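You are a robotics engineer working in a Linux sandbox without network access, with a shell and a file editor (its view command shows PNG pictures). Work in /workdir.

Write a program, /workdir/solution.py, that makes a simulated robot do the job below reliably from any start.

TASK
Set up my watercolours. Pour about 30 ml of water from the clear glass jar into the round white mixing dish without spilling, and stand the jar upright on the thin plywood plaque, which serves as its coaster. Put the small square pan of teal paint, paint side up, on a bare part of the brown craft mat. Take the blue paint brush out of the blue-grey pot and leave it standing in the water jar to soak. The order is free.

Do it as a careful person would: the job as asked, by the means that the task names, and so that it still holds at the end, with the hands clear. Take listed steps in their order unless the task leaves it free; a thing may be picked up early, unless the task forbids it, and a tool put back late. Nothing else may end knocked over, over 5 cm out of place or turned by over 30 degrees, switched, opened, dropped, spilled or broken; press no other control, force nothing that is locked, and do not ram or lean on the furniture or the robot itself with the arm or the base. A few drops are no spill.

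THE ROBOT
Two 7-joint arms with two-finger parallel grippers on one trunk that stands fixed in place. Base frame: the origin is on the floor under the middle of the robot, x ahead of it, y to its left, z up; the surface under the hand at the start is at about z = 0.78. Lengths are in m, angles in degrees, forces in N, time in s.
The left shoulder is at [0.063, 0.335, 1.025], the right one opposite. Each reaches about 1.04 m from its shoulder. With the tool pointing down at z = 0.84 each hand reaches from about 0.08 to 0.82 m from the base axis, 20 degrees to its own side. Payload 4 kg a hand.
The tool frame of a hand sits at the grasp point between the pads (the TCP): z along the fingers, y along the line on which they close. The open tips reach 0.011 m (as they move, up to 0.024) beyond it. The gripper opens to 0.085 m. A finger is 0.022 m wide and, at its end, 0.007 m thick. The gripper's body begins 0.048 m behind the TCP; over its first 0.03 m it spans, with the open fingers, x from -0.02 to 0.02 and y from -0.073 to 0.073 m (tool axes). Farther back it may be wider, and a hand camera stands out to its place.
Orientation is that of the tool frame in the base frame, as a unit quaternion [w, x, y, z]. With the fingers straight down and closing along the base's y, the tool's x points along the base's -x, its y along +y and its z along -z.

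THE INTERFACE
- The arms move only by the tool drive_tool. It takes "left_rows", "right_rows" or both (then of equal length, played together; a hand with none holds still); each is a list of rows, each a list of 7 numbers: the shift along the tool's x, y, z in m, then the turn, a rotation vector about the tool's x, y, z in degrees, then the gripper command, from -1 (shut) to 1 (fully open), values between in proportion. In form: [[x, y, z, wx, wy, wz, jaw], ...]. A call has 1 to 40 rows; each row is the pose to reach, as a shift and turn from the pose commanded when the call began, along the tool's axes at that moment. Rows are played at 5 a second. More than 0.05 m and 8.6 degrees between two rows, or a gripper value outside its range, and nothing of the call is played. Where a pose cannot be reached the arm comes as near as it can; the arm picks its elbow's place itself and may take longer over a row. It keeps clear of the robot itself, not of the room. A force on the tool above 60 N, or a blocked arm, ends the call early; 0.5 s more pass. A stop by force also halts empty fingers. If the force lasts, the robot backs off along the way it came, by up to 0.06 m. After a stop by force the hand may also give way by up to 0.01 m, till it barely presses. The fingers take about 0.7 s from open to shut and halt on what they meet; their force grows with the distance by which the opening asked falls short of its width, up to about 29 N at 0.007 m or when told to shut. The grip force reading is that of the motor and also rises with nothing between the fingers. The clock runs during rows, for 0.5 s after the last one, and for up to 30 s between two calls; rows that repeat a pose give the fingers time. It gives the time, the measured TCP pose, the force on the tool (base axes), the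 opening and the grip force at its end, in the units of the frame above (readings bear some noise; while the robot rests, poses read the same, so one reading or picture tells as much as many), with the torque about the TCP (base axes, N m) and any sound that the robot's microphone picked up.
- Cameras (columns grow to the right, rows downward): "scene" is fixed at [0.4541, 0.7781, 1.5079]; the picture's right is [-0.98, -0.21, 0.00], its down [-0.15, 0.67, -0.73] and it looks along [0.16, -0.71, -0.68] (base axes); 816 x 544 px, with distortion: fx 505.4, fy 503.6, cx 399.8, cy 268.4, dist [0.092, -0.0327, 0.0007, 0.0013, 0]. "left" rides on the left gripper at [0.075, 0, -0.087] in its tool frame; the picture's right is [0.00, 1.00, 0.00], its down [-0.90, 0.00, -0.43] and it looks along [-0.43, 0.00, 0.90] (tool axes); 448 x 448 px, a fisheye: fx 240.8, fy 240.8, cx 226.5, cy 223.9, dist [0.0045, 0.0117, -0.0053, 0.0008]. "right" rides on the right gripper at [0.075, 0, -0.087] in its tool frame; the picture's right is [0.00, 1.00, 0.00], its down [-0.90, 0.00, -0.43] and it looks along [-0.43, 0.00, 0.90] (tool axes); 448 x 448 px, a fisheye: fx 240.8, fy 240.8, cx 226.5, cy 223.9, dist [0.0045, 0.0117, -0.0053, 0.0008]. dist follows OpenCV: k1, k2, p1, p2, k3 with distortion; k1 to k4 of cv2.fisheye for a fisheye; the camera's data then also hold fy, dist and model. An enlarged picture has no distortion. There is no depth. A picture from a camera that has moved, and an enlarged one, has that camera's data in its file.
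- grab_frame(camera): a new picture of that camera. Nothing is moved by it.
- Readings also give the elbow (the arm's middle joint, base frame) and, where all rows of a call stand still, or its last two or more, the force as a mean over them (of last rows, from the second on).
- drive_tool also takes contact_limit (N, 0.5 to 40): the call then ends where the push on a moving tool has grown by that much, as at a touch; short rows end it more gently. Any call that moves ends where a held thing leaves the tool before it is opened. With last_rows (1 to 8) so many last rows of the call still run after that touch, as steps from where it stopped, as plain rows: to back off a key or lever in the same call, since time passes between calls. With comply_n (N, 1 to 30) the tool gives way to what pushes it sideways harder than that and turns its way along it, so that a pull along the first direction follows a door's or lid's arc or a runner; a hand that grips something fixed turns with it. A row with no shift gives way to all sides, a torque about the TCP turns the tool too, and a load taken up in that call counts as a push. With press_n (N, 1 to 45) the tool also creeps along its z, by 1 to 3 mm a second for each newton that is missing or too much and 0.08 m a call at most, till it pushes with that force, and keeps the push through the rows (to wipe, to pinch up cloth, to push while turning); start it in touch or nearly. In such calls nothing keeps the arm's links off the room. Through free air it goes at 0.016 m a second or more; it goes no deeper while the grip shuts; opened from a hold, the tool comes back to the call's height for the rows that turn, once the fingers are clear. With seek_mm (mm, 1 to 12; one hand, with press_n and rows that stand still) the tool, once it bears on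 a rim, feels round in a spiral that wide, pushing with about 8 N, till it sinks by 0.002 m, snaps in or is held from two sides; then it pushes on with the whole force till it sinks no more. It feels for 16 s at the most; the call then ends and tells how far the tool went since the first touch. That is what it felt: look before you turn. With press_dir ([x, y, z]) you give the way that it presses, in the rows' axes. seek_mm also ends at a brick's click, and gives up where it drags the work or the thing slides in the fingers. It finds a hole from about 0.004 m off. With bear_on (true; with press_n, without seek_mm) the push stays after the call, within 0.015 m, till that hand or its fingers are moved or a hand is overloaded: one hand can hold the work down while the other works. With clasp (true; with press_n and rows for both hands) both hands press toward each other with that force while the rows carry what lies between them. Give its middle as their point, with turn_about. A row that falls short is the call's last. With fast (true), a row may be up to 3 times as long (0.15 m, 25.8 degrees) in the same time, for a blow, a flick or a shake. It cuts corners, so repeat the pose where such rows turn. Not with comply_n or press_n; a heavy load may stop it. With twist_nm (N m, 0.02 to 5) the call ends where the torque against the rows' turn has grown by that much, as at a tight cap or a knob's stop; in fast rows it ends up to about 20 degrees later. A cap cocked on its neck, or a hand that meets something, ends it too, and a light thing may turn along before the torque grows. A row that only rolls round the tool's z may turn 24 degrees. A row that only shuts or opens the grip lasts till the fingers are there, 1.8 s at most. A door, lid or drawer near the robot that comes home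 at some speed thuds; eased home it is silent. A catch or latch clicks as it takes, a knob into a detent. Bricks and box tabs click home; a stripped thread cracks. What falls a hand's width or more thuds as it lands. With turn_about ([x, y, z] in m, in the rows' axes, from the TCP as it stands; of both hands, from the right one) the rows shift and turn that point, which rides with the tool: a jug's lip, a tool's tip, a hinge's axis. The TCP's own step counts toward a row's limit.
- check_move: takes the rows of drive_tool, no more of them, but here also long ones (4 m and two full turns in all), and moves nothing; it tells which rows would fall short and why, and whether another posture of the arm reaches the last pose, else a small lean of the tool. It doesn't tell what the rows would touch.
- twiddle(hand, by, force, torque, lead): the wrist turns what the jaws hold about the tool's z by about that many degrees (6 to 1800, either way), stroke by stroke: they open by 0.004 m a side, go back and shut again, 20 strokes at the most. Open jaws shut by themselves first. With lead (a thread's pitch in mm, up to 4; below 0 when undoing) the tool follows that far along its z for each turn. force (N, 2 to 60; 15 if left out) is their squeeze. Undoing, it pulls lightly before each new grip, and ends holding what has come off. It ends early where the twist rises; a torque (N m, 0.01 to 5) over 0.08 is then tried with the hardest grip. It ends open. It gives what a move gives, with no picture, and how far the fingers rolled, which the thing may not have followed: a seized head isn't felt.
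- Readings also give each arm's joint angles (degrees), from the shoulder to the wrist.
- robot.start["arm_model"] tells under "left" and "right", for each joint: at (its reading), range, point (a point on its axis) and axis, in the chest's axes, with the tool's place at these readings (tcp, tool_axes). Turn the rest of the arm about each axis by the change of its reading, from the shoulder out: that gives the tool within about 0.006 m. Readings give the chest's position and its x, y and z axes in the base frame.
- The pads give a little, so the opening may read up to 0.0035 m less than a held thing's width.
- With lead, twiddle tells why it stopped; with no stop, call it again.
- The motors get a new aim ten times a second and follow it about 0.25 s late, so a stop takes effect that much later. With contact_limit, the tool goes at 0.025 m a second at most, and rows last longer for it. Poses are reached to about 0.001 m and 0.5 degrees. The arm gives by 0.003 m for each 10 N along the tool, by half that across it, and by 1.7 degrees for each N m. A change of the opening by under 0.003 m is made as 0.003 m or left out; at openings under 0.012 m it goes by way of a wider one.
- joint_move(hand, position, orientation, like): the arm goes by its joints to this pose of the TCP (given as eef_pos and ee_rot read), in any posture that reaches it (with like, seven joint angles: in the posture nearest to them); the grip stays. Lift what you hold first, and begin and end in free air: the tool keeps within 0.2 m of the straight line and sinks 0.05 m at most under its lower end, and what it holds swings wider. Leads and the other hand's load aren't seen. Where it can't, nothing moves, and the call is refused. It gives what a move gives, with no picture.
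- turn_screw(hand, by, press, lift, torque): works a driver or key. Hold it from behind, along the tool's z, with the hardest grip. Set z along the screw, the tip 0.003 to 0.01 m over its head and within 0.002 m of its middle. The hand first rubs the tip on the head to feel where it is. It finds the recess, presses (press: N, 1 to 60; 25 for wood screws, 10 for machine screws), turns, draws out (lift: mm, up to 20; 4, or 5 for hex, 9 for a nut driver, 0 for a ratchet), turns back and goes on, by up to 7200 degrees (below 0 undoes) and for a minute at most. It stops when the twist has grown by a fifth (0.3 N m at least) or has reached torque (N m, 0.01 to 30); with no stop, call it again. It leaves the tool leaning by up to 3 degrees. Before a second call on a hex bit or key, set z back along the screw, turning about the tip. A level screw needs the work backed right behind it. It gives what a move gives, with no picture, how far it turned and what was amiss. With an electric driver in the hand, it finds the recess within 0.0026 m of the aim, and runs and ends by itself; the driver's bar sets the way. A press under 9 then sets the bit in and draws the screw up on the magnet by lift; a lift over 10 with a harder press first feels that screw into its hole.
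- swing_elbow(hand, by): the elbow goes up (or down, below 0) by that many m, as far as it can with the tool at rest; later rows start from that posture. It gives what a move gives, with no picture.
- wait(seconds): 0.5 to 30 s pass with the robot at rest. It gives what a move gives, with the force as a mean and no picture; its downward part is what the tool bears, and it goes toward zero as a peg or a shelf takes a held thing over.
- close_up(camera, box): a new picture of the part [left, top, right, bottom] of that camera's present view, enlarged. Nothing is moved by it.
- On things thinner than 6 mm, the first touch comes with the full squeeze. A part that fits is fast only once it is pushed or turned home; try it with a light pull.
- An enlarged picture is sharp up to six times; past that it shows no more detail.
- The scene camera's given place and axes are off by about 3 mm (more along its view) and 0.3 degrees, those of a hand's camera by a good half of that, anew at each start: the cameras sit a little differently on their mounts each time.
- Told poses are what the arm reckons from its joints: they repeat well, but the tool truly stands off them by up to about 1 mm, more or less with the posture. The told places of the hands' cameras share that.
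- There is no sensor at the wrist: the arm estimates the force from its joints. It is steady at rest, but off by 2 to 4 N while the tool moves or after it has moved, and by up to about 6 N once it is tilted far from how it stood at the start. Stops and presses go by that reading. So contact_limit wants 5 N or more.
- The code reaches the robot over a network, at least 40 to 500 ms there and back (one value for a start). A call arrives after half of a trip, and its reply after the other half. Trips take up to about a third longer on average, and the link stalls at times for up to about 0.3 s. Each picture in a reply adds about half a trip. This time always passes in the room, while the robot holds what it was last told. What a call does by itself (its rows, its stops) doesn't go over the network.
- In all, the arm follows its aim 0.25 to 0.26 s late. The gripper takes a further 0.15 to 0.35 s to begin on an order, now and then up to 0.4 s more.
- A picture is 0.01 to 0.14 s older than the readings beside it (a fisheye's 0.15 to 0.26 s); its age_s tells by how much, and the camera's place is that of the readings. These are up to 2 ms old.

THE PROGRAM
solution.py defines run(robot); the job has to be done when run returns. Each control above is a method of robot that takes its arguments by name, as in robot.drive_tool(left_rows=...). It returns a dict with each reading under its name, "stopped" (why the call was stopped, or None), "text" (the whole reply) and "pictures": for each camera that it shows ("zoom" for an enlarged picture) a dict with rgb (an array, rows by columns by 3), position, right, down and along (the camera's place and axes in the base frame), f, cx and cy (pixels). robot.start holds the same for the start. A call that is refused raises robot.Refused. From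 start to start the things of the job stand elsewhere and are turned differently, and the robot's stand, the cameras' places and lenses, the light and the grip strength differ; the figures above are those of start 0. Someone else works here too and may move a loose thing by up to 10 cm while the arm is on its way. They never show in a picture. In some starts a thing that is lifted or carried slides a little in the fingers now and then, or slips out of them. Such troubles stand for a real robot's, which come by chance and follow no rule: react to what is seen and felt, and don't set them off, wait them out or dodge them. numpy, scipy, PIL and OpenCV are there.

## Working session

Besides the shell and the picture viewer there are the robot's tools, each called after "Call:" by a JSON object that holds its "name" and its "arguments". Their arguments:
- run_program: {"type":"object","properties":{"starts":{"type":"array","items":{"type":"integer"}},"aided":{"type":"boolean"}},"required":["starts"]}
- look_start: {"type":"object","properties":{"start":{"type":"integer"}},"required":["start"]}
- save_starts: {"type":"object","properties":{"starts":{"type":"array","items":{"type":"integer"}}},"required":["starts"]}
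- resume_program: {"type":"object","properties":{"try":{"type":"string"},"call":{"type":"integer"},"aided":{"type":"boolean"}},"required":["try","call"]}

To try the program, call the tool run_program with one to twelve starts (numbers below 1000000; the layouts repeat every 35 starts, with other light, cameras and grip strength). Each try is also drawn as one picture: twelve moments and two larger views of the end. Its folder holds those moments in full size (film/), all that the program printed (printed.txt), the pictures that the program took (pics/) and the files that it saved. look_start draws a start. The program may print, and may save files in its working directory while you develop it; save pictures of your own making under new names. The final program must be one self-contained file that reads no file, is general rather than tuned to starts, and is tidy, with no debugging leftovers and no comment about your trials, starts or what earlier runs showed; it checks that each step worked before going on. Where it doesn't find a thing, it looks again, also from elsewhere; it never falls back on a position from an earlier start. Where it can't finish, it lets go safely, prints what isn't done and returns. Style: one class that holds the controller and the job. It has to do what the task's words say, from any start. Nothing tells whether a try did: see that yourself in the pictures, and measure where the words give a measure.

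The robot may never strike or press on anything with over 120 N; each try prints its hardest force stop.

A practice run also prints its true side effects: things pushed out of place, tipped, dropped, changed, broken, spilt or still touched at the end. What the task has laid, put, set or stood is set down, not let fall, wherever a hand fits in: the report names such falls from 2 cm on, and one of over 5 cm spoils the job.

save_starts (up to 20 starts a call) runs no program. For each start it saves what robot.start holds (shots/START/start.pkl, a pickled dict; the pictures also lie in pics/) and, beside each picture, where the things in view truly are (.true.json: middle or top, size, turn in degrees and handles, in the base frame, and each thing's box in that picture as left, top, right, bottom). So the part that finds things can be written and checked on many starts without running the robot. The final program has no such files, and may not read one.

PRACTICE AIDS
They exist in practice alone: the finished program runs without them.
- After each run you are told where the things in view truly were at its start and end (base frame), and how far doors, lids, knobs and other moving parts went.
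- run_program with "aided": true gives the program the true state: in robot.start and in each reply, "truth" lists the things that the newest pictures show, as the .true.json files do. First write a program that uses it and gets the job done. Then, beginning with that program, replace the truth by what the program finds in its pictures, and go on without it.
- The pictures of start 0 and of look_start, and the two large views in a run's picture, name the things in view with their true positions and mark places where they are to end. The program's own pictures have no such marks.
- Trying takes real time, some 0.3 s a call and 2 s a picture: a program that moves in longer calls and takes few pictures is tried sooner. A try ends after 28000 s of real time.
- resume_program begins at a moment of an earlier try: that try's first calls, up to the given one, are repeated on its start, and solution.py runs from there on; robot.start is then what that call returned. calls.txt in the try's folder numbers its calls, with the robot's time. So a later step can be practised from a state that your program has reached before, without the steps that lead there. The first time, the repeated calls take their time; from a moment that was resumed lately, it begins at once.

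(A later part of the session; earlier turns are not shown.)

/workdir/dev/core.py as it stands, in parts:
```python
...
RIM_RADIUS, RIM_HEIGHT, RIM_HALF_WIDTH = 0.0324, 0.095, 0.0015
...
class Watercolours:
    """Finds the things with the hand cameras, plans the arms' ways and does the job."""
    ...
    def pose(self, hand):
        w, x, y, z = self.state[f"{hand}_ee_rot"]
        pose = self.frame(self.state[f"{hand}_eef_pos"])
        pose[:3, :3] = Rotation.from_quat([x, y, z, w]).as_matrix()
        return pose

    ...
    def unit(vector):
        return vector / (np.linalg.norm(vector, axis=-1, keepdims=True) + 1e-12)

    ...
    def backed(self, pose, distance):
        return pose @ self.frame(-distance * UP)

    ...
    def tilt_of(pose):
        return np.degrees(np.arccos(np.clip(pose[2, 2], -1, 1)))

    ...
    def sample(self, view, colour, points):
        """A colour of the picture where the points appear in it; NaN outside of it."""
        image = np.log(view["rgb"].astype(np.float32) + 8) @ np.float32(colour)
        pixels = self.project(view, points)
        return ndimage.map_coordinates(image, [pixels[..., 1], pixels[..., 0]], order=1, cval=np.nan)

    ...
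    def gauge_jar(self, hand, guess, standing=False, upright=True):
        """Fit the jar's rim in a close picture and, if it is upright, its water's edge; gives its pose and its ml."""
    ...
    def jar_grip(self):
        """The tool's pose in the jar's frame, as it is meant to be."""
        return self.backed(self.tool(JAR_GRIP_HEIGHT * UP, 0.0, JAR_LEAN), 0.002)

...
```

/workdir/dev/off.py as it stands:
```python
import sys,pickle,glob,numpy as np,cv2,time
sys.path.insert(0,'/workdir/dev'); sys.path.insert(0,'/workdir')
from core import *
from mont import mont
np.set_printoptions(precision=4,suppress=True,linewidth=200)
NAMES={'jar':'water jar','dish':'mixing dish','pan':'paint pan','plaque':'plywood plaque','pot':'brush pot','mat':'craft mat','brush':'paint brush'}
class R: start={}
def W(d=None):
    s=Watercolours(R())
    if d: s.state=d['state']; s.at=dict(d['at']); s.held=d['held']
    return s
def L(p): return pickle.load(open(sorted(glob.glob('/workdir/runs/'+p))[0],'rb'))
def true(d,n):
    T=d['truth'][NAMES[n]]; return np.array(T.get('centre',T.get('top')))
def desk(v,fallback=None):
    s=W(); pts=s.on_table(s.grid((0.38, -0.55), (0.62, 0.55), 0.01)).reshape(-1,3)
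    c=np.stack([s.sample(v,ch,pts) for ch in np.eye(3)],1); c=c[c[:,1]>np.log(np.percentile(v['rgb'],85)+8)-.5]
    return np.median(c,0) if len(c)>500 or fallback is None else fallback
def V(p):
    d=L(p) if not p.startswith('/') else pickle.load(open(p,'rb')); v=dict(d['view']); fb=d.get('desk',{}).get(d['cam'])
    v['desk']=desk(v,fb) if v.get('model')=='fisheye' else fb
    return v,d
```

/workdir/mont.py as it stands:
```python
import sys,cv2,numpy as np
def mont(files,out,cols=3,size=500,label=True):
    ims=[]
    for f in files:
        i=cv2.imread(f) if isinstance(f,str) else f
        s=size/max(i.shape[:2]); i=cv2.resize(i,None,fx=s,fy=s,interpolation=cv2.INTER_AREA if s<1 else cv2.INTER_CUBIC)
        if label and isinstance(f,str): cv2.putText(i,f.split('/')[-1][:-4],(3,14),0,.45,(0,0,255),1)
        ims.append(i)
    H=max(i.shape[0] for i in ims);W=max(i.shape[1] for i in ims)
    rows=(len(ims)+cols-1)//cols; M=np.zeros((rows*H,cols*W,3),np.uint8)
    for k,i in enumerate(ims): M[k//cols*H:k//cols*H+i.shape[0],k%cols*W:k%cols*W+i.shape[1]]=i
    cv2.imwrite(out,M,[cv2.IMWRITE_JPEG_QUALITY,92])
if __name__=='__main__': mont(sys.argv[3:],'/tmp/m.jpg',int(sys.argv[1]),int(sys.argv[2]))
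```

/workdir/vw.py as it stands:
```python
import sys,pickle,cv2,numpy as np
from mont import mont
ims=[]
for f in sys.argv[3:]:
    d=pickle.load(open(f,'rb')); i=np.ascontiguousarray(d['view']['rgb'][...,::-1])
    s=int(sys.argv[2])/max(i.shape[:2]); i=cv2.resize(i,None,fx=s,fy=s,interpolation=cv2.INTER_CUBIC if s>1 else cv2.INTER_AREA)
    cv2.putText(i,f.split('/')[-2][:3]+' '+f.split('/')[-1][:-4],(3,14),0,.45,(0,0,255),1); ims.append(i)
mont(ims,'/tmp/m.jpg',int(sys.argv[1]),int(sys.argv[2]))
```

View /workdir/runs/019_start76/film.png

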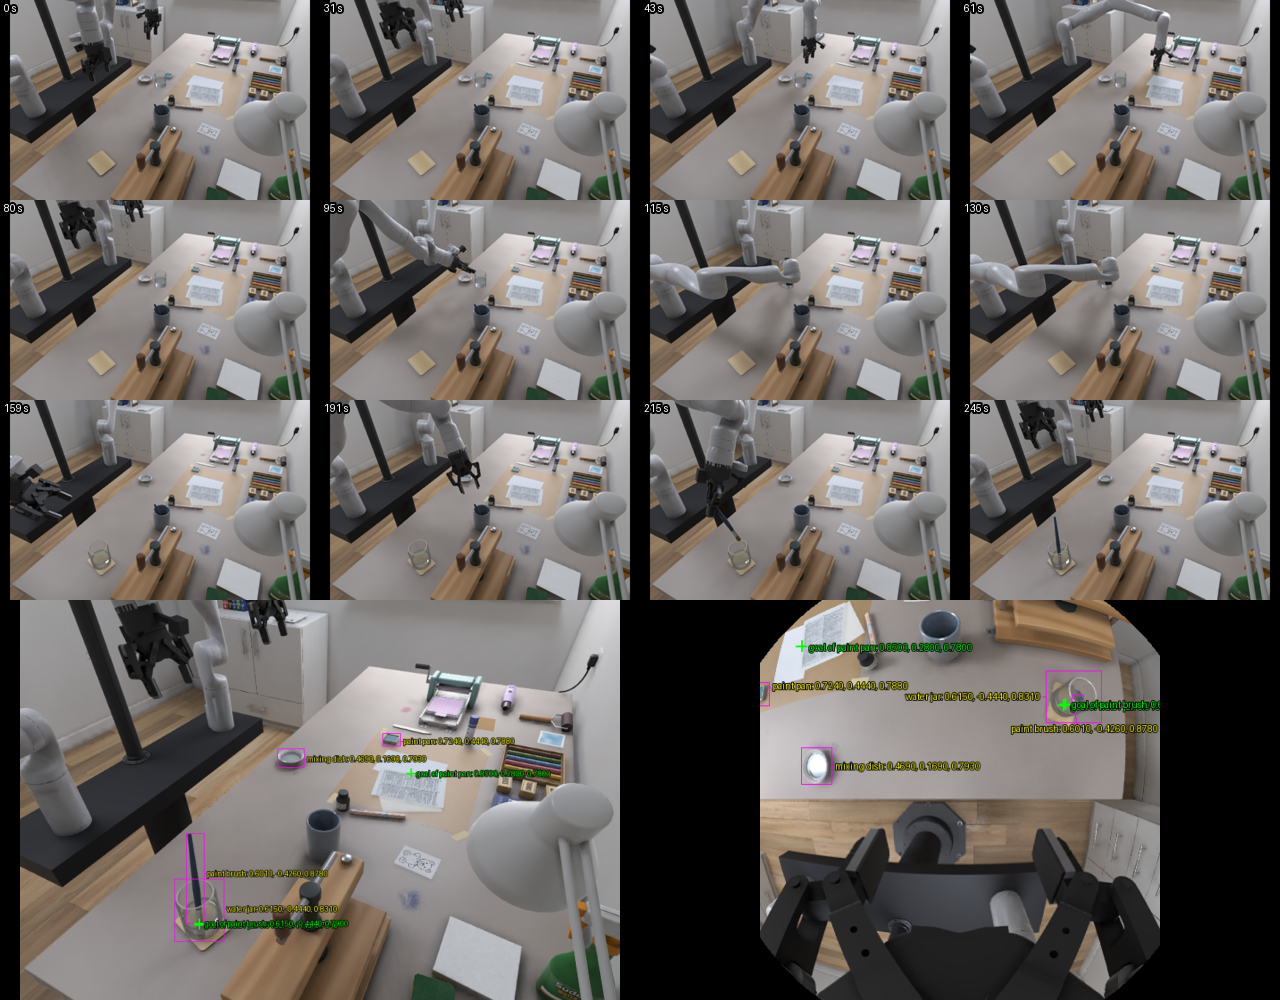

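```bash
cd /workdir && ls runs/019_start76/v0[45]* runs/019_start76/v06*; cd runs/019_start76; python3 ../../vw.py 3 500 $(for n in 043 047 052 055 060 065; do ls $PWD/v${n}_*zoom.pkl; done) 2>&1 || (cd /workdir; python3 vw.py 3 500 $(for n in 043 047 052 055 060 065; do ls runs/019_start76/v${n}_*zoom.pkl; done))
```

```text
runs/019_start76/v040_right_right.pkl
runs/019_start76/v041_right_zoom.pkl
runs/019_start76/v043_right_zoom.pkl
runs/019_start76/v047_right_zoom.pkl
runs/019_start76/v048_left_left.pkl
runs/019_start76/v049_right_right.pkl
runs/019_start76/v052_right_zoom.pkl
runs/019_start76/v053_right_right.pkl
runs/019_start76/v055_right_zoom.pkl
runs/019_start76/v056_right_right.pkl
runs/019_start76/v060_right_zoom.pkl
runs/019_start76/v061_left_left.pkl
runs/019_start76/v062_right_right.pkl
runs/019_start76/v065_right_zoom.pkl
runs/019_start76/v066_left_left.pkl
runs/019_start76/v067_right_right.pkl
```

View /tmp/m.jpg

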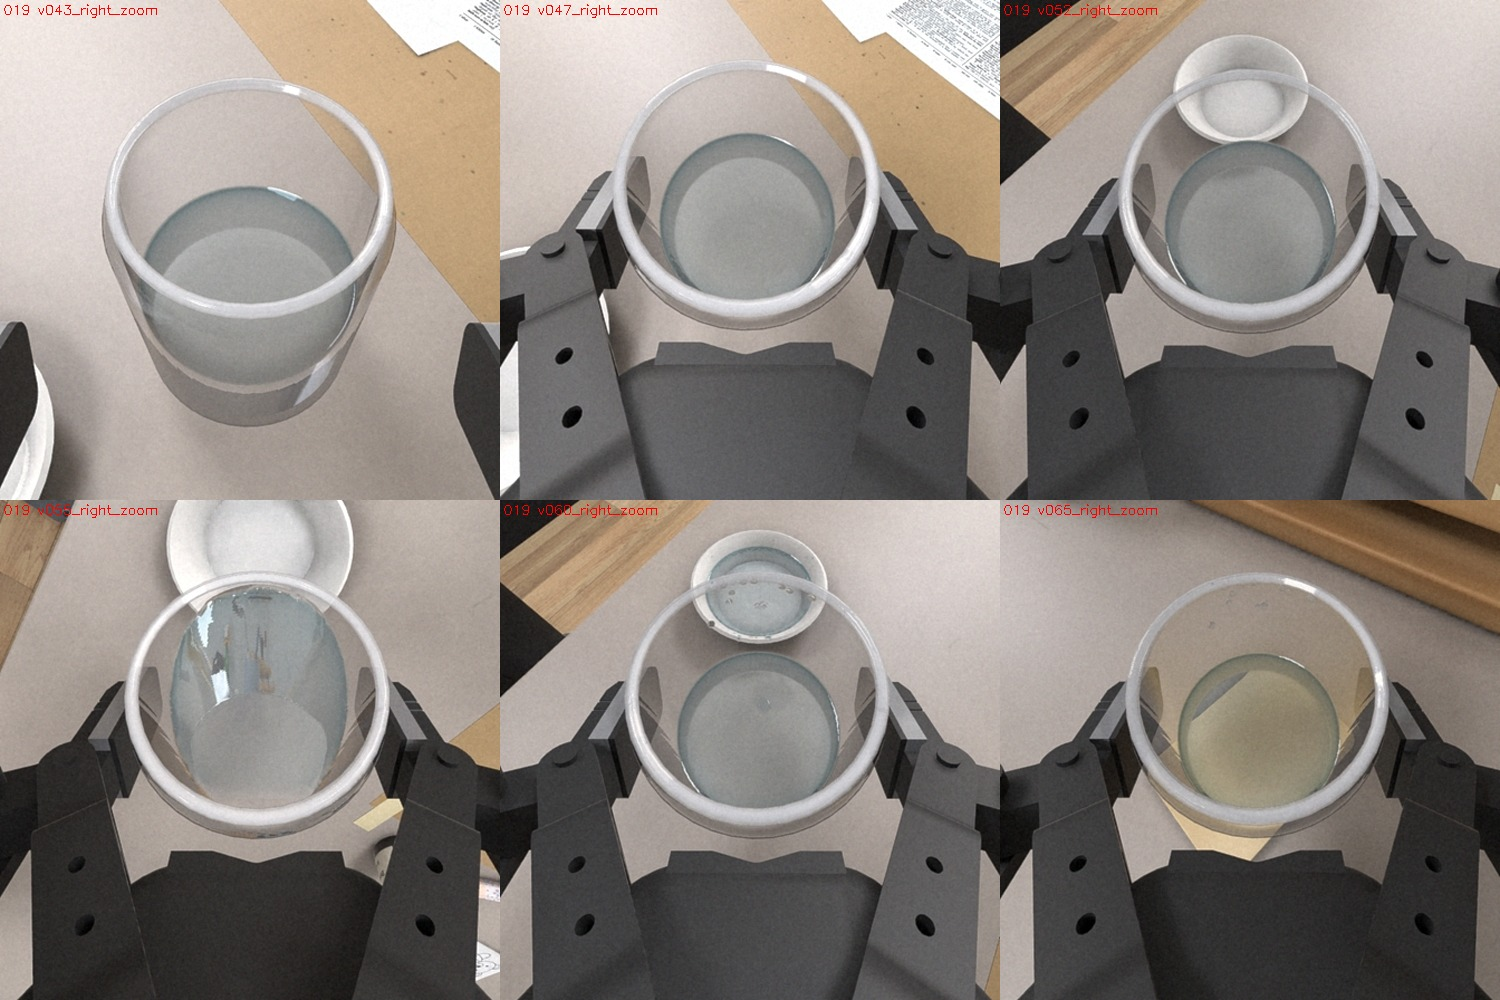

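```bash
cd /workdir && python3 vw.py 4 380 $(for n in 088 089 094 095 100 101 106 107 117 118 119 120; do ls runs/019_start76/v${n}_*zoom.pkl; done); ./py - <<'E'
from off import *
d=L('019_start76/v107*'); print(d['truth']['paint brush']); print(d['truth']['water jar'])
E
grep -h "gauge\|poured\|ready" runs/010_start0/log.txt runs/009_start0/log.txt runs/008_start0/log.txt | cut -c1-120
```

```text
{'name': 'paint brush', 'centre': [0.595, -0.445, 1.009], 'size': [0.015, 0.015, 0.2], 'yaw': -157.0, 'tilt': 19, 'foot_top_z': [0.912, 1.107]}
{'name': 'water jar', 'centre': [0.615, -0.444, 0.831], 'size': [0.074, 0.074, 0.095], 'yaw': -76.0, 'tilt': 0, 'foot_top_z': [0.784, 0.879]}
[9 t=37 r=50] gauge True [1.6 1.2 1.7] tilt 0.0 0 ml 139.8 [1.   0.89]
[11 t=39 r=53] gauge True [1.3 0.9 1.8] tilt 0.0 0 ml 139.7 [1.   0.88]
[15 t=47 r=61] gauge False [1.8 1.1 1.9] tilt 0.2 0 ml 139.0 [1.   0.77]
[20 t=54 r=75] gauge False [2.2 0.5 1.2] tilt 0.4 0 ml 136.0 [0.96 0.84]
[22 t=60 r=90] ready left 60.438 65.734
[31 t=78 r=157] gauge False [2.  0.3 2. ] tilt 0.3 0 ml 105.9 [0.99 0.74]
[31 t=78 r=157] poured left 33.066
[38 t=89 r=177] gauge False [2.2 1.1 1.5] tilt 1.6 2 ml 107.0 [1.   0.86]grep: runs/009_start0/log.txt: No such file or directory
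grep: runs/008_start0/log.txt: No such file or directory
```

View /tmp/m.jpg

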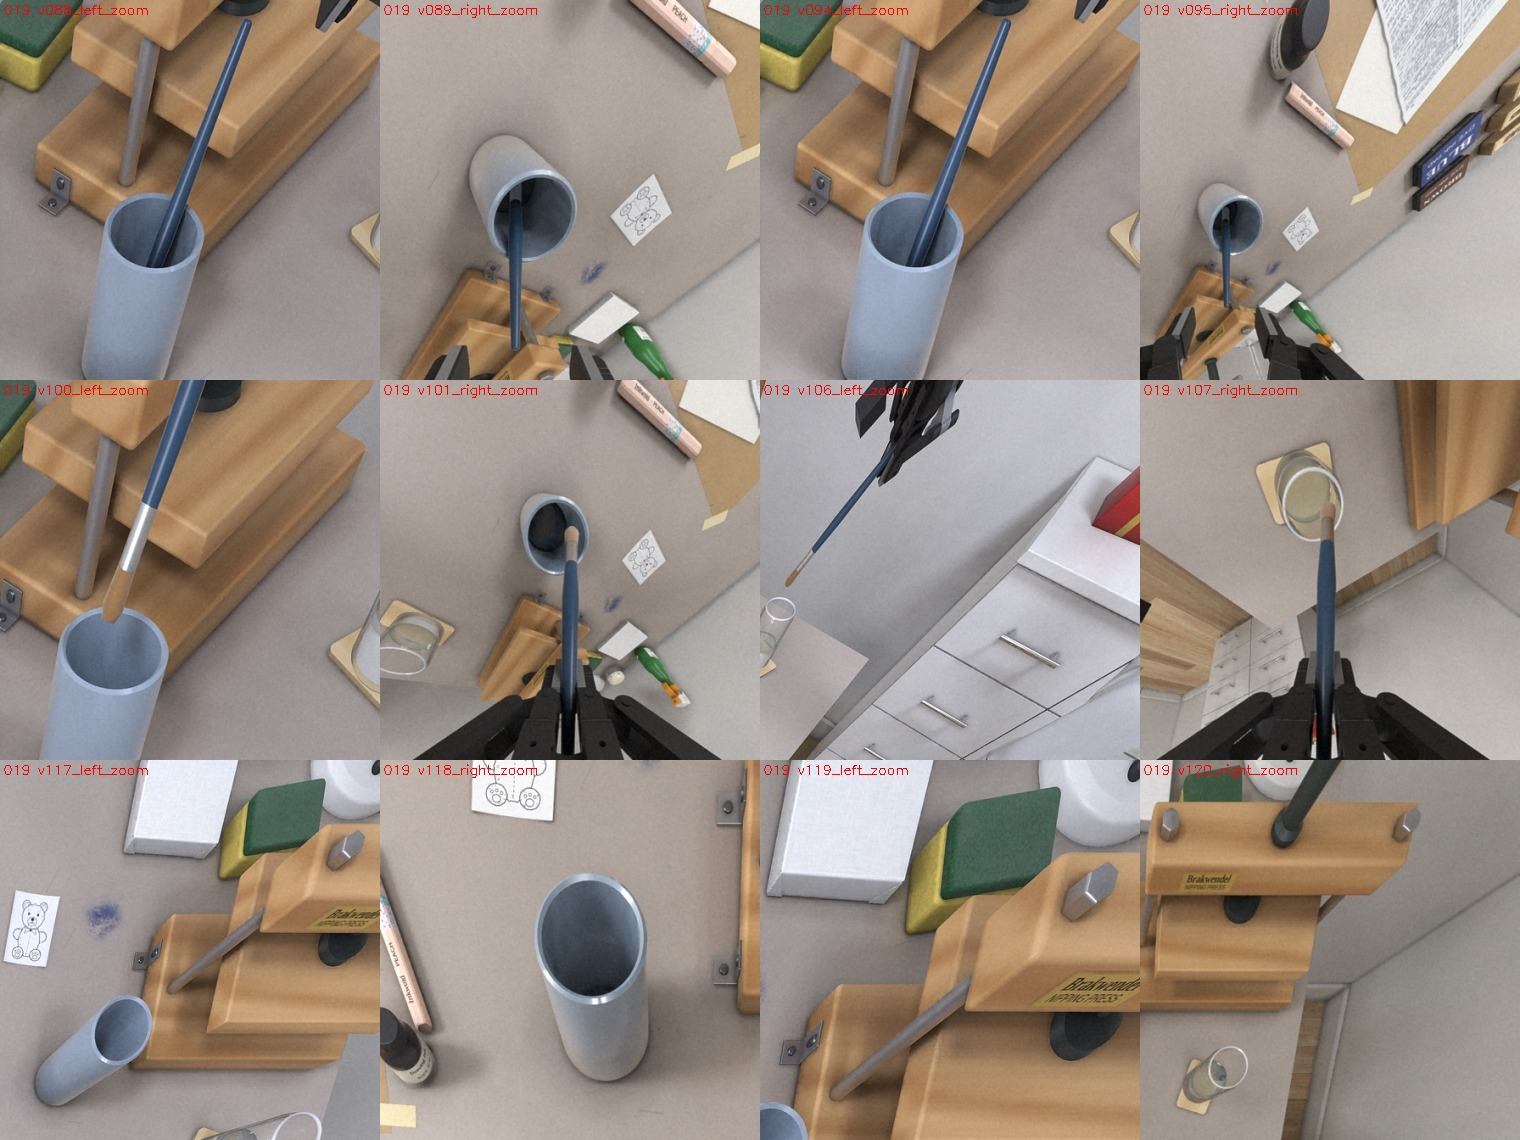

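```bash
cd /workdir && cat > dev/jarset.py <<'E'
from off import *
import os,re
def inhand(pats):
    """in-hand upright/ready jar zooms per run"""
    for r in sorted(sum([glob.glob('/workdir/runs/'+p) for p in pats],[])):
        if not os.path.exists(r+'/log.txt'): continue
        out=[]
        for l in open(r+'/log.txt'):
            m=re.match(r'\[(\d+) .*\] gauge False',l)
            if m:
                f=glob.glob(f'{r}/v{int(m[1]):03d}_*_zoom.pkl')
                if f: out.append((int(m[1]),)+V(f[0]))
        yield os.path.basename(r),out
def nominal(s,d):
    return s.pose(d['cam'])@np.linalg.inv(s.jar_grip())
E
cat > /tmp/d.py <<'E'
from jarset import *
import core
def es_pol(self, view, points, colour, half_width, reach):
        along = self.unit(np.roll(points, -1, 0) - np.roll(points, 1, 0))
        normals = self.unit(np.cross(along, view["position"] - points))
        step = np.linalg.norm(points.mean(0) - view["position"]) / view["f"] / 2
        shift = int(round(half_width / step))
        margin, count = shift + 8, int(reach / step) + 1
        offsets = np.arange(-count - margin, count + margin + 1) * step
        strips = points + np.multiply.outer([-4 * step, 0, 4 * step], along)
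        profile = self.sample(view, colour, strips[:, :, None] + offsets[:, None] * normals[:, None]).mean(0)
        fall = np.nan_to_num(-6.0 * ndimage.gaussian_filter1d(profile, 2.4, order=1))
        if shift:
            outer, inner = np.roll(fall, -shift, 1), -np.roll(fall, shift, 1)
            if MODE==0: fall = np.minimum(outer, inner) + 0.25 * (outer + inner)
            if MODE==1: fall = 1.5*np.minimum(outer, inner)
            if MODE==2: fall = np.maximum(np.minimum(outer, inner) + 0.25 * (outer + inner), 1.5*np.minimum(-outer,-inner))
            if MODE==3: fall = np.sqrt(np.maximum(outer*inner,0))*1.5*np.where(outer>0,1,.7)
        return normals, offsets[margin:-margin], fall[:, margin:-margin]
Watercolours.edge_strength=es_pol
for run,L_ in inhand(['010*','018*','019*']):
    print(run)
    for n,v,d in L_:
        s=W(d); g=nominal(s,d); up=s.tilt_of(g)<10; o=[]
        s.zoom=lambda *a: v; sh=[]; s.note=lambda *a: sh.append(a[4])
        for MODE in range(4):
            try: p,ml=s.gauge_jar(d['cam'],g,upright=up)
            except RuntimeError: o.append('fail'); continue
            e=np.linalg.inv(s.backed(g,-RIM_HEIGHT))@s.backed(p,-RIM_HEIGHT); r=Rotation.from_matrix(e[:3,:3]).as_rotvec(degrees=True)
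            o.append(f'x{e[0,3]*1e3:5.1f} z{e[2,3]*1e3:5.1f} p{r[1]:5.1f} r{r[0]:5.1f} {ml if up else 0:5.1f} {sh[-1][0]:.2f}')
        print('  ',n,' | '.join(o))
E
./py /tmp/d.py
```

```text
010_start0
   15 x  0.5 z  1.9 p -0.1 r  0.2 139.0 1.00 | x  0.5 z  1.8 p -0.1 r  0.2 139.3 1.00 | x  0.5 z  1.9 p -0.1 r  0.2 139.0 1.00 | x  0.5 z  2.0 p -0.2 r  0.1 138.6 1.00
   20 x  0.4 z  1.8 p -0.4 r  0.0 136.0 0.96 | x  0.4 z  1.7 p -0.5 r  0.1 136.1 0.96 | x  0.4 z  1.8 p -0.4 r  0.0 136.0 0.96 | x  0.4 z  2.0 p -0.5 r  0.0 135.6 0.98
   31 x  0.6 z  1.8 p  0.0 r  0.1 105.9 0.99 | x  0.6 z  1.7 p  0.1 r  0.1 106.3 0.99 | x  0.6 z  1.8 p  0.0 r  0.1 105.9 0.99 | x  0.6 z  1.9 p  0.0 r  0.1 105.4 1.00
   38 x -3.1 z -0.4 p -1.7 r -0.1 107.0 1.00 | x -3.1 z -0.5 p -1.7 r -0.1 107.4 1.00 | x -3.1 z -0.4 p -1.7 r -0.1 107.0 1.00 | x -3.1 z -0.3 p -1.7 r -0.1 106.4 1.00
010_start37
   16 x  0.3 z  0.9 p -0.2 r  0.0 140.2 1.00 | x  0.4 z  0.7 p -0.2 r  0.0 140.6 1.00 | x  0.3 z  0.9 p -0.2 r  0.0 140.2 1.00 | x  0.3 z  1.0 p -0.2 r -0.0 139.6 1.00
   21 x  0.1 z  1.3 p -0.0 r -0.1 138.7 1.00 | x  0.1 z  1.2 p  0.0 r -0.1 138.8 1.00 | x  0.1 z  1.3 p -0.0 r -0.1 138.7 1.00 | x  0.0 z  1.4 p -0.1 r -0.1 138.4 1.00
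   32 x  0.2 z  1.1 p  0.1 r -0.1 112.2 0.99 | x  0.3 z  1.0 p  0.2 r -0.1 112.4 0.99 | x  0.2 z  1.1 p  0.1 r -0.1 112.2 0.99 | x  0.2 z  1.1 p  0.0 r -0.1 111.9 1.00
   39 x  0.1 z  1.0 p -0.3 r  0.1 112.2 1.00 | x  0.1 z  0.9 p -0.2 r  0.1 112.6 1.00 | x  0.1 z  1.0 p -0.3 r  0.1 112.2 1.00 | x  0.1 z  1.2 p -0.3 r  0.1 111.6 1.00
010_start38
   15 x  0.2 z  2.6 p -0.6 r  0.3 139.3 1.00 | x  0.3 z  2.5 p -0.6 r  0.3 139.7 1.00 | x  0.2 z  2.6 p -0.6 r  0.3 139.3 1.00 | x  0.2 z  2.7 p -0.7 r  0.3 139.0 1.00
   20 x  0.4 z  2.3 p -1.1 r -0.2 135.6 1.00 | x  0.4 z  2.1 p -1.1 r -0.2 135.6 1.00 | x  0.4 z  2.3 p -1.1 r -0.2 135.6 1.00 | x  0.3 z  2.4 p -1.0 r -0.1 135.6 1.00
   31 x  0.6 z  2.8 p -0.3 r  0.1 104.2 1.00 | x  0.6 z  2.7 p -0.3 r  0.0 104.4 1.00 | x  0.6 z  2.8 p -0.3 r  0.1 104.2 1.00 | x  0.5 z  2.9 p -0.3 r  0.1 103.9 1.00
   38 x -0.1 z  2.4 p -0.6 r  0.1 103.3 1.00 | x -0.0 z  2.2 p -0.6 r  0.1 103.6 1.00 | x -0.1 z  2.4 p -0.6 r  0.1 103.3 1.00 | x -0.1 z  2.5 p -0.6 r  0.1 103.0 1.00
018_start36
   47 x -0.0 z -1.8 p -0.7 r -0.2 139.7 1.00 | x -0.0 z -1.9 p -0.7 r -0.1 140.1 1.00 | x -0.0 z -1.8 p -0.7 r -0.2 139.7 1.00 | x -0.0 z -1.7 p -0.7 r -0.2 139.1 1.00
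   52 x  0.7 z -2.0 p -0.5 r -0.4 139.9 0.95 | x  0.7 z -2.2 p -0.5 r -0.4 140.4 0.95 | x  0.7 z -2.0 p -0.5 r -0.4 139.9 0.95 | x  0.7 z -1.8 p -0.6 r -0.4 139.0 0.95
   55 x  0.4 z -3.4 p -1.0 r  0.1   0.0 0.90 | x  0.7 z -3.4 p -0.0 r -0.3   0.0 0.84 | x -2.6 z -1.3 p -4.3 r  0.3   0.0 0.52 | x  0.7 z -3.1 p  0.5 r -0.1   0.0 0.96
   60 x  0.6 z -2.3 p -0.3 r -0.3 111.8 1.00 | x  0.6 z -2.5 p -0.3 r -0.3 112.2 0.99 | x  0.6 z -2.3 p -0.3 r -0.3 111.8 1.00 | x  0.5 z -2.2 p -0.4 r -0.2 111.2 1.00
   65 x -0.1 z -2.0 p -0.7 r -0.3 110.4 1.00 | x -0.0 z -2.1 p -0.7 r -0.3 110.8 1.00 | x -0.1 z -2.0 p -0.7 r -0.3 110.4 1.00 | x -0.1 z -1.8 p -0.7 r -0.3 109.8 1.00
018_start39
   51 x  1.5 z -5.4 p -0.8 r  0.1 138.2 1.00 | x  1.5 z -5.5 p -0.7 r  0.1 138.5 1.00 | x  1.5 z -5.4 p -0.8 r  0.1 138.2 1.00 | x  1.5 z -5.2 p -0.8 r  0.1 137.9 1.00
   56 x  2.1 z -6.2 p -0.6 r -0.0 137.9 0.99 | x  2.2 z -6.4 p -0.6 r -0.0 138.2 0.99 | x  2.1 z -6.2 p -0.6 r -0.0 137.9 0.99 | x  2.1 z -6.0 p -0.6 r -0.0 137.4 0.99
   59 x  1.7 z -7.1 p -1.3 r  0.2   0.0 0.93 | x  2.2 z -7.1 p  0.2 r -0.1   0.0 0.85 | x  2.3 z -6.8 p  1.0 r  0.0   0.0 0.98 | x  2.2 z -6.7 p  0.9 r  0.1   0.0 0.97
   64 x  1.5 z -6.6 p -2.4 r -0.2 108.3 1.00 | x  1.5 z -6.7 p -2.4 r -0.2 108.7 1.00 | x  1.5 z -6.6 p -2.4 r -0.2 108.3 1.00 | x  1.4 z -6.5 p -2.4 r -0.2 107.8 1.00
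   69 x  1.8 z -6.4 p -2.9 r -0.2 107.2 1.00 | x  1.8 z -6.5 p -2.9 r -0.2 107.6 1.00 | x  1.8 z -6.4 p -2.9 r -0.2 107.2 1.00 | x  1.8 z -6.3 p -2.9 r -0.2 106.7 1.00
019_start36
   47 x  0.7 z -1.0 p -0.6 r  0.2 139.6 1.00 | x  0.7 z -1.1 p -0.6 r  0.2 140.0 1.00 | x  0.7 z -1.0 p -0.6 r  0.2 139.6 1.00 | x  0.7 z -0.8 p -0.6 r  0.2 139.0 1.00
   52 x  1.0 z -0.9 p -0.4 r  0.1 139.2 0.98 | x  1.0 z -1.0 p -0.3 r  0.1 140.1 0.98 | x  1.0 z -0.9 p -0.4 r  0.1 139.2 0.98 | x  0.9 z -0.7 p -0.4 r  0.1 138.8 0.98
   55 x  0.6 z -1.9 p -1.1 r  0.1   0.0 0.90 | x  1.1 z -1.8 p  0.3 r  0.0   0.0 0.82 | x -2.2 z  1.5 p  1.8 r  0.4   0.0 0.56 | x  1.1 z -1.4 p  0.9 r  0.2   0.0 0.92
   60 x  1.1 z -0.5 p  0.1 r  0.2 111.9 1.00 | x  1.1 z -0.6 p  0.1 r  0.2 112.1 1.00 | x  1.1 z -0.5 p  0.1 r  0.2 111.9 1.00 | x  1.0 z -0.4 p  0.0 r  0.2 111.5 1.00
   65 x  0.5 z -0.5 p -0.4 r  0.1 110.7 1.00 | x  0.5 z -0.6 p -0.4 r  0.1 111.2 1.00 | x  0.5 z -0.5 p -0.4 r  0.1 110.7 1.00 | x  0.5 z -0.3 p -0.4 r  0.1 110.2 1.00
019_start76
   47 x  0.5 z  3.1 p -0.9 r  0.2 138.7 0.93 | x  0.5 z  3.1 p -0.9 r  0.2 138.8 0.91 | x  0.5 z  3.1 p -0.9 r  0.2 138.7 0.93 | x  0.5 z  3.2 p -0.9 r  0.2 138.5 0.94
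   52 x  1.0 z  2.9 p -1.9 r  0.2 133.3 0.89 | x  1.0 z  2.8 p -1.9 r  0.2 133.5 0.82 | x  1.0 z  2.8 p -1.8 r  0.2 133.6 0.91 | x  1.0 z  2.9 p -1.8 r  0.2 133.7 0.92
   55 x  1.1 z  2.3 p -0.1 r -0.3   0.0 0.93 | x  1.1 z  2.2 p  0.3 r -0.5   0.0 0.96 | x  1.1 z  2.3 p -0.2 r -0.3   0.0 0.93 | x  1.1 z  2.4 p -0.4 r -0.1   0.0 0.89
   60 x  1.4 z  3.3 p -0.8 r  0.1 100.3 0.92 | x  1.4 z  3.3 p -0.8 r  0.1 100.3 0.90 | x  1.4 z  3.3 p -0.8 r  0.1 100.6 0.93 | x  1.4 z  3.4 p -0.8 r  0.1 100.5 0.94
   65 x  0.9 z  3.2 p -0.6 r  0.0 103.0 1.00 | x  0.9 z  3.1 p -0.6 r  0.0 103.1 1.00 | x  0.9 z  3.2 p -0.6 r  0.0 103.0 1.00 | x  0.9 z  3.2 p -0.6 r  0.0 102.8 1.00
```

```bash
cd /workdir && sed -i 's/for MODE in range(4):/for MODE in (0,1,3):/; s/upright=up)/upright=False)/' /tmp/d.py && ./py /tmp/d.py | sed 's/ 323.2//g'
```

```text
010_start0
   15 x  0.5 z  1.9 p -0.1 r  0.5 1.00 | x  0.5 z  1.8 p -0.1 r  0.5 1.00 | x  0.5 z  2.0 p -0.2 r  0.4 1.00
   20 x  0.5 z  2.0 p  0.4 r -0.1 0.97 | x  0.5 z  1.9 p  0.2 r -0.2 0.95 | x  0.5 z  2.1 p  0.5 r  0.0 0.98
   31 x  0.6 z  1.8 p  0.4 r -0.1 1.00 | x  0.6 z  1.7 p  0.3 r -0.2 1.00 | x  0.6 z  2.0 p  0.4 r  0.1 1.00
   38 x -3.0 z -0.3 p -1.3 r -0.4 1.00 | x -3.0 z -0.4 p -1.2 r -0.4 1.00 | x -3.0 z -0.2 p -1.4 r -0.2 1.00
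010_start37
   16 x  0.4 z  0.9 p  0.1 r -0.3 1.00 | x  0.4 z  0.8 p  0.1 r -0.2 1.00 | x  0.3 z  1.1 p -0.0 r -0.2 1.00
   21 x  0.1 z  1.4 p  0.6 r -0.1 0.99 | x  0.2 z  1.4 p  0.6 r -0.1 0.99 | x  0.1 z  1.5 p  0.4 r -0.1 0.99
   32 x  0.3 z  1.1 p  0.4 r -0.1 1.00 | x  0.3 z  1.0 p  0.5 r -0.1 1.00 | x  0.2 z  1.2 p  0.3 r -0.1 1.00
   39 x  0.1 z  1.1 p -0.1 r -0.4 1.00 | x  0.1 z  1.0 p -0.1 r -0.3 1.00 | x  0.1 z  1.3 p -0.1 r -0.4 1.00
010_start38
   15 x  0.2 z  2.6 p -0.5 r -0.3 1.00 | x  0.3 z  2.5 p -0.6 r -0.4 1.00 | x  0.2 z  2.7 p -0.5 r -0.1 1.00
   20 x  0.4 z  2.5 p -0.3 r -0.2 1.00 | x  0.4 z  2.4 p -0.3 r -0.4 1.00 | x  0.4 z  2.6 p -0.3 r -0.1 1.00
   31 x  0.5 z  2.7 p -0.5 r -0.2 1.00 | x  0.6 z  2.6 p -0.6 r -0.4 1.00 | x  0.5 z  2.9 p -0.4 r -0.1 1.00
   38 x -0.1 z  2.4 p -0.5 r -0.2 1.00 | x -0.0 z  2.3 p -0.5 r -0.3 1.00 | x -0.1 z  2.5 p -0.5 r -0.1 1.00
018_start36
   47 x -0.0 z -1.7 p -0.4 r -0.4 1.00 | x -0.0 z -1.9 p -0.5 r -0.3 1.00 | x -0.0 z -1.6 p -0.5 r -0.4 1.00
   52 x  0.8 z -1.8 p  0.1 r -0.2 1.00 | x  0.8 z -1.9 p  0.1 r -0.2 0.98 | x  0.7 z -1.7 p  0.0 r -0.3 1.00
   55 x  0.4 z -3.4 p -1.0 r  0.1   0.0 0.90 | x  0.7 z -3.4 p -0.0 r -0.3   0.0 0.84 | x  0.7 z -3.1 p  0.5 r -0.1   0.0 0.96
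   60 x  0.6 z -2.3 p  0.0 r -0.4 1.00 | x  0.6 z -2.4 p  0.1 r -0.3 1.00 | x  0.5 z -2.1 p -0.1 r -0.4 1.00
   65 x -0.1 z -1.9 p -0.5 r -0.5 1.00 | x -0.0 z -2.0 p -0.5 r -0.4 1.00 | x -0.1 z -1.8 p -0.6 r -0.4 1.00
018_start39
   51 x  1.5 z -5.3 p -0.4 r -0.5 1.00 | x  1.6 z -5.4 p -0.5 r -0.7 1.00 | x  1.5 z -5.1 p -0.4 r -0.2 1.00
   56 x  2.2 z -6.0 p  0.0 r -0.2 0.99 | x  2.2 z -6.2 p -0.1 r -0.3 0.99 | x  2.1 z -5.9 p -0.0 r -0.2 0.99
   59 x  1.7 z -7.1 p -1.3 r  0.2   0.0 0.93 | x  2.2 z -7.1 p  0.2 r -0.1   0.0 0.85 | x  2.2 z -6.7 p  0.9 r  0.1   0.0 0.97
   64 x  1.5 z -6.5 p -2.0 r -0.4 1.00 | x  1.6 z -6.6 p -2.0 r -0.6 1.00 | x  1.5 z -6.4 p -2.2 r -0.3 1.00
   69 x  1.8 z -6.2 p -2.3 r -0.4 1.00 | x  1.8 z -6.3 p -2.3 r -0.3 1.00 | x  1.9 z -6.1 p -2.2 r -0.3 1.00
019_start36
   47 x  0.7 z -1.0 p -0.4 r -0.3 1.00 | x  0.7 z -1.1 p -0.4 r -0.2 1.00 | x  0.7 z -0.8 p -0.5 r -0.2 1.00
   52 x  1.0 z -0.6 p  0.4 r -0.1 1.00 | x  1.1 z -0.8 p  0.3 r -0.0 1.00 | x  1.0 z -0.5 p  0.3 r -0.2 1.00
   55 x  0.6 z -1.9 p -1.1 r  0.1   0.0 0.90 | x  1.1 z -1.8 p  0.3 r  0.0   0.0 0.82 | x  1.1 z -1.4 p  0.9 r  0.2   0.0 0.92
   60 x  1.1 z -0.4 p  0.3 r -0.2 1.00 | x  1.1 z -0.5 p  0.3 r -0.3 1.00 | x  1.0 z -0.3 p  0.2 r -0.1 1.00
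   65 x  0.5 z -0.5 p -0.5 r -0.2 1.00 | x  0.5 z -0.7 p -0.4 r -0.1 1.00 | x  0.5 z -0.3 p -0.4 r -0.2 1.00
019_start76
   47 x  0.5 z  2.9 p -1.4 r  0.1 0.94 | x  0.4 z  2.8 p -1.5 r  0.0 0.91 | x  0.5 z  3.0 p -1.4 r  0.2 0.96
   52 x  1.0 z  2.8 p -2.0 r -0.1 0.91 | x  1.0 z  2.6 p -2.1 r -0.2 0.87 | x  1.0 z  2.9 p -1.7 r -0.1 0.94
   55 x  1.1 z  2.3 p -0.1 r -0.3   0.0 0.93 | x  1.1 z  2.2 p  0.3 r -0.5   0.0 0.96 | x  1.1 z  2.4 p -0.4 r -0.1   0.0 0.89
   60 x  1.3 z  3.0 p -1.8 r -0.2 0.93 | x  1.3 z  2.9 p -2.1 r -0.3 0.93 | x  1.4 z  3.2 p -1.5 r -0.1 0.94
   65 x  0.9 z  3.0 p -0.9 r  0.5 1.00 | x  0.9 z  3.0 p -1.0 r  0.6 1.00 | x  0.9 z  3.1 p -0.9 r  0.4 1.00
```

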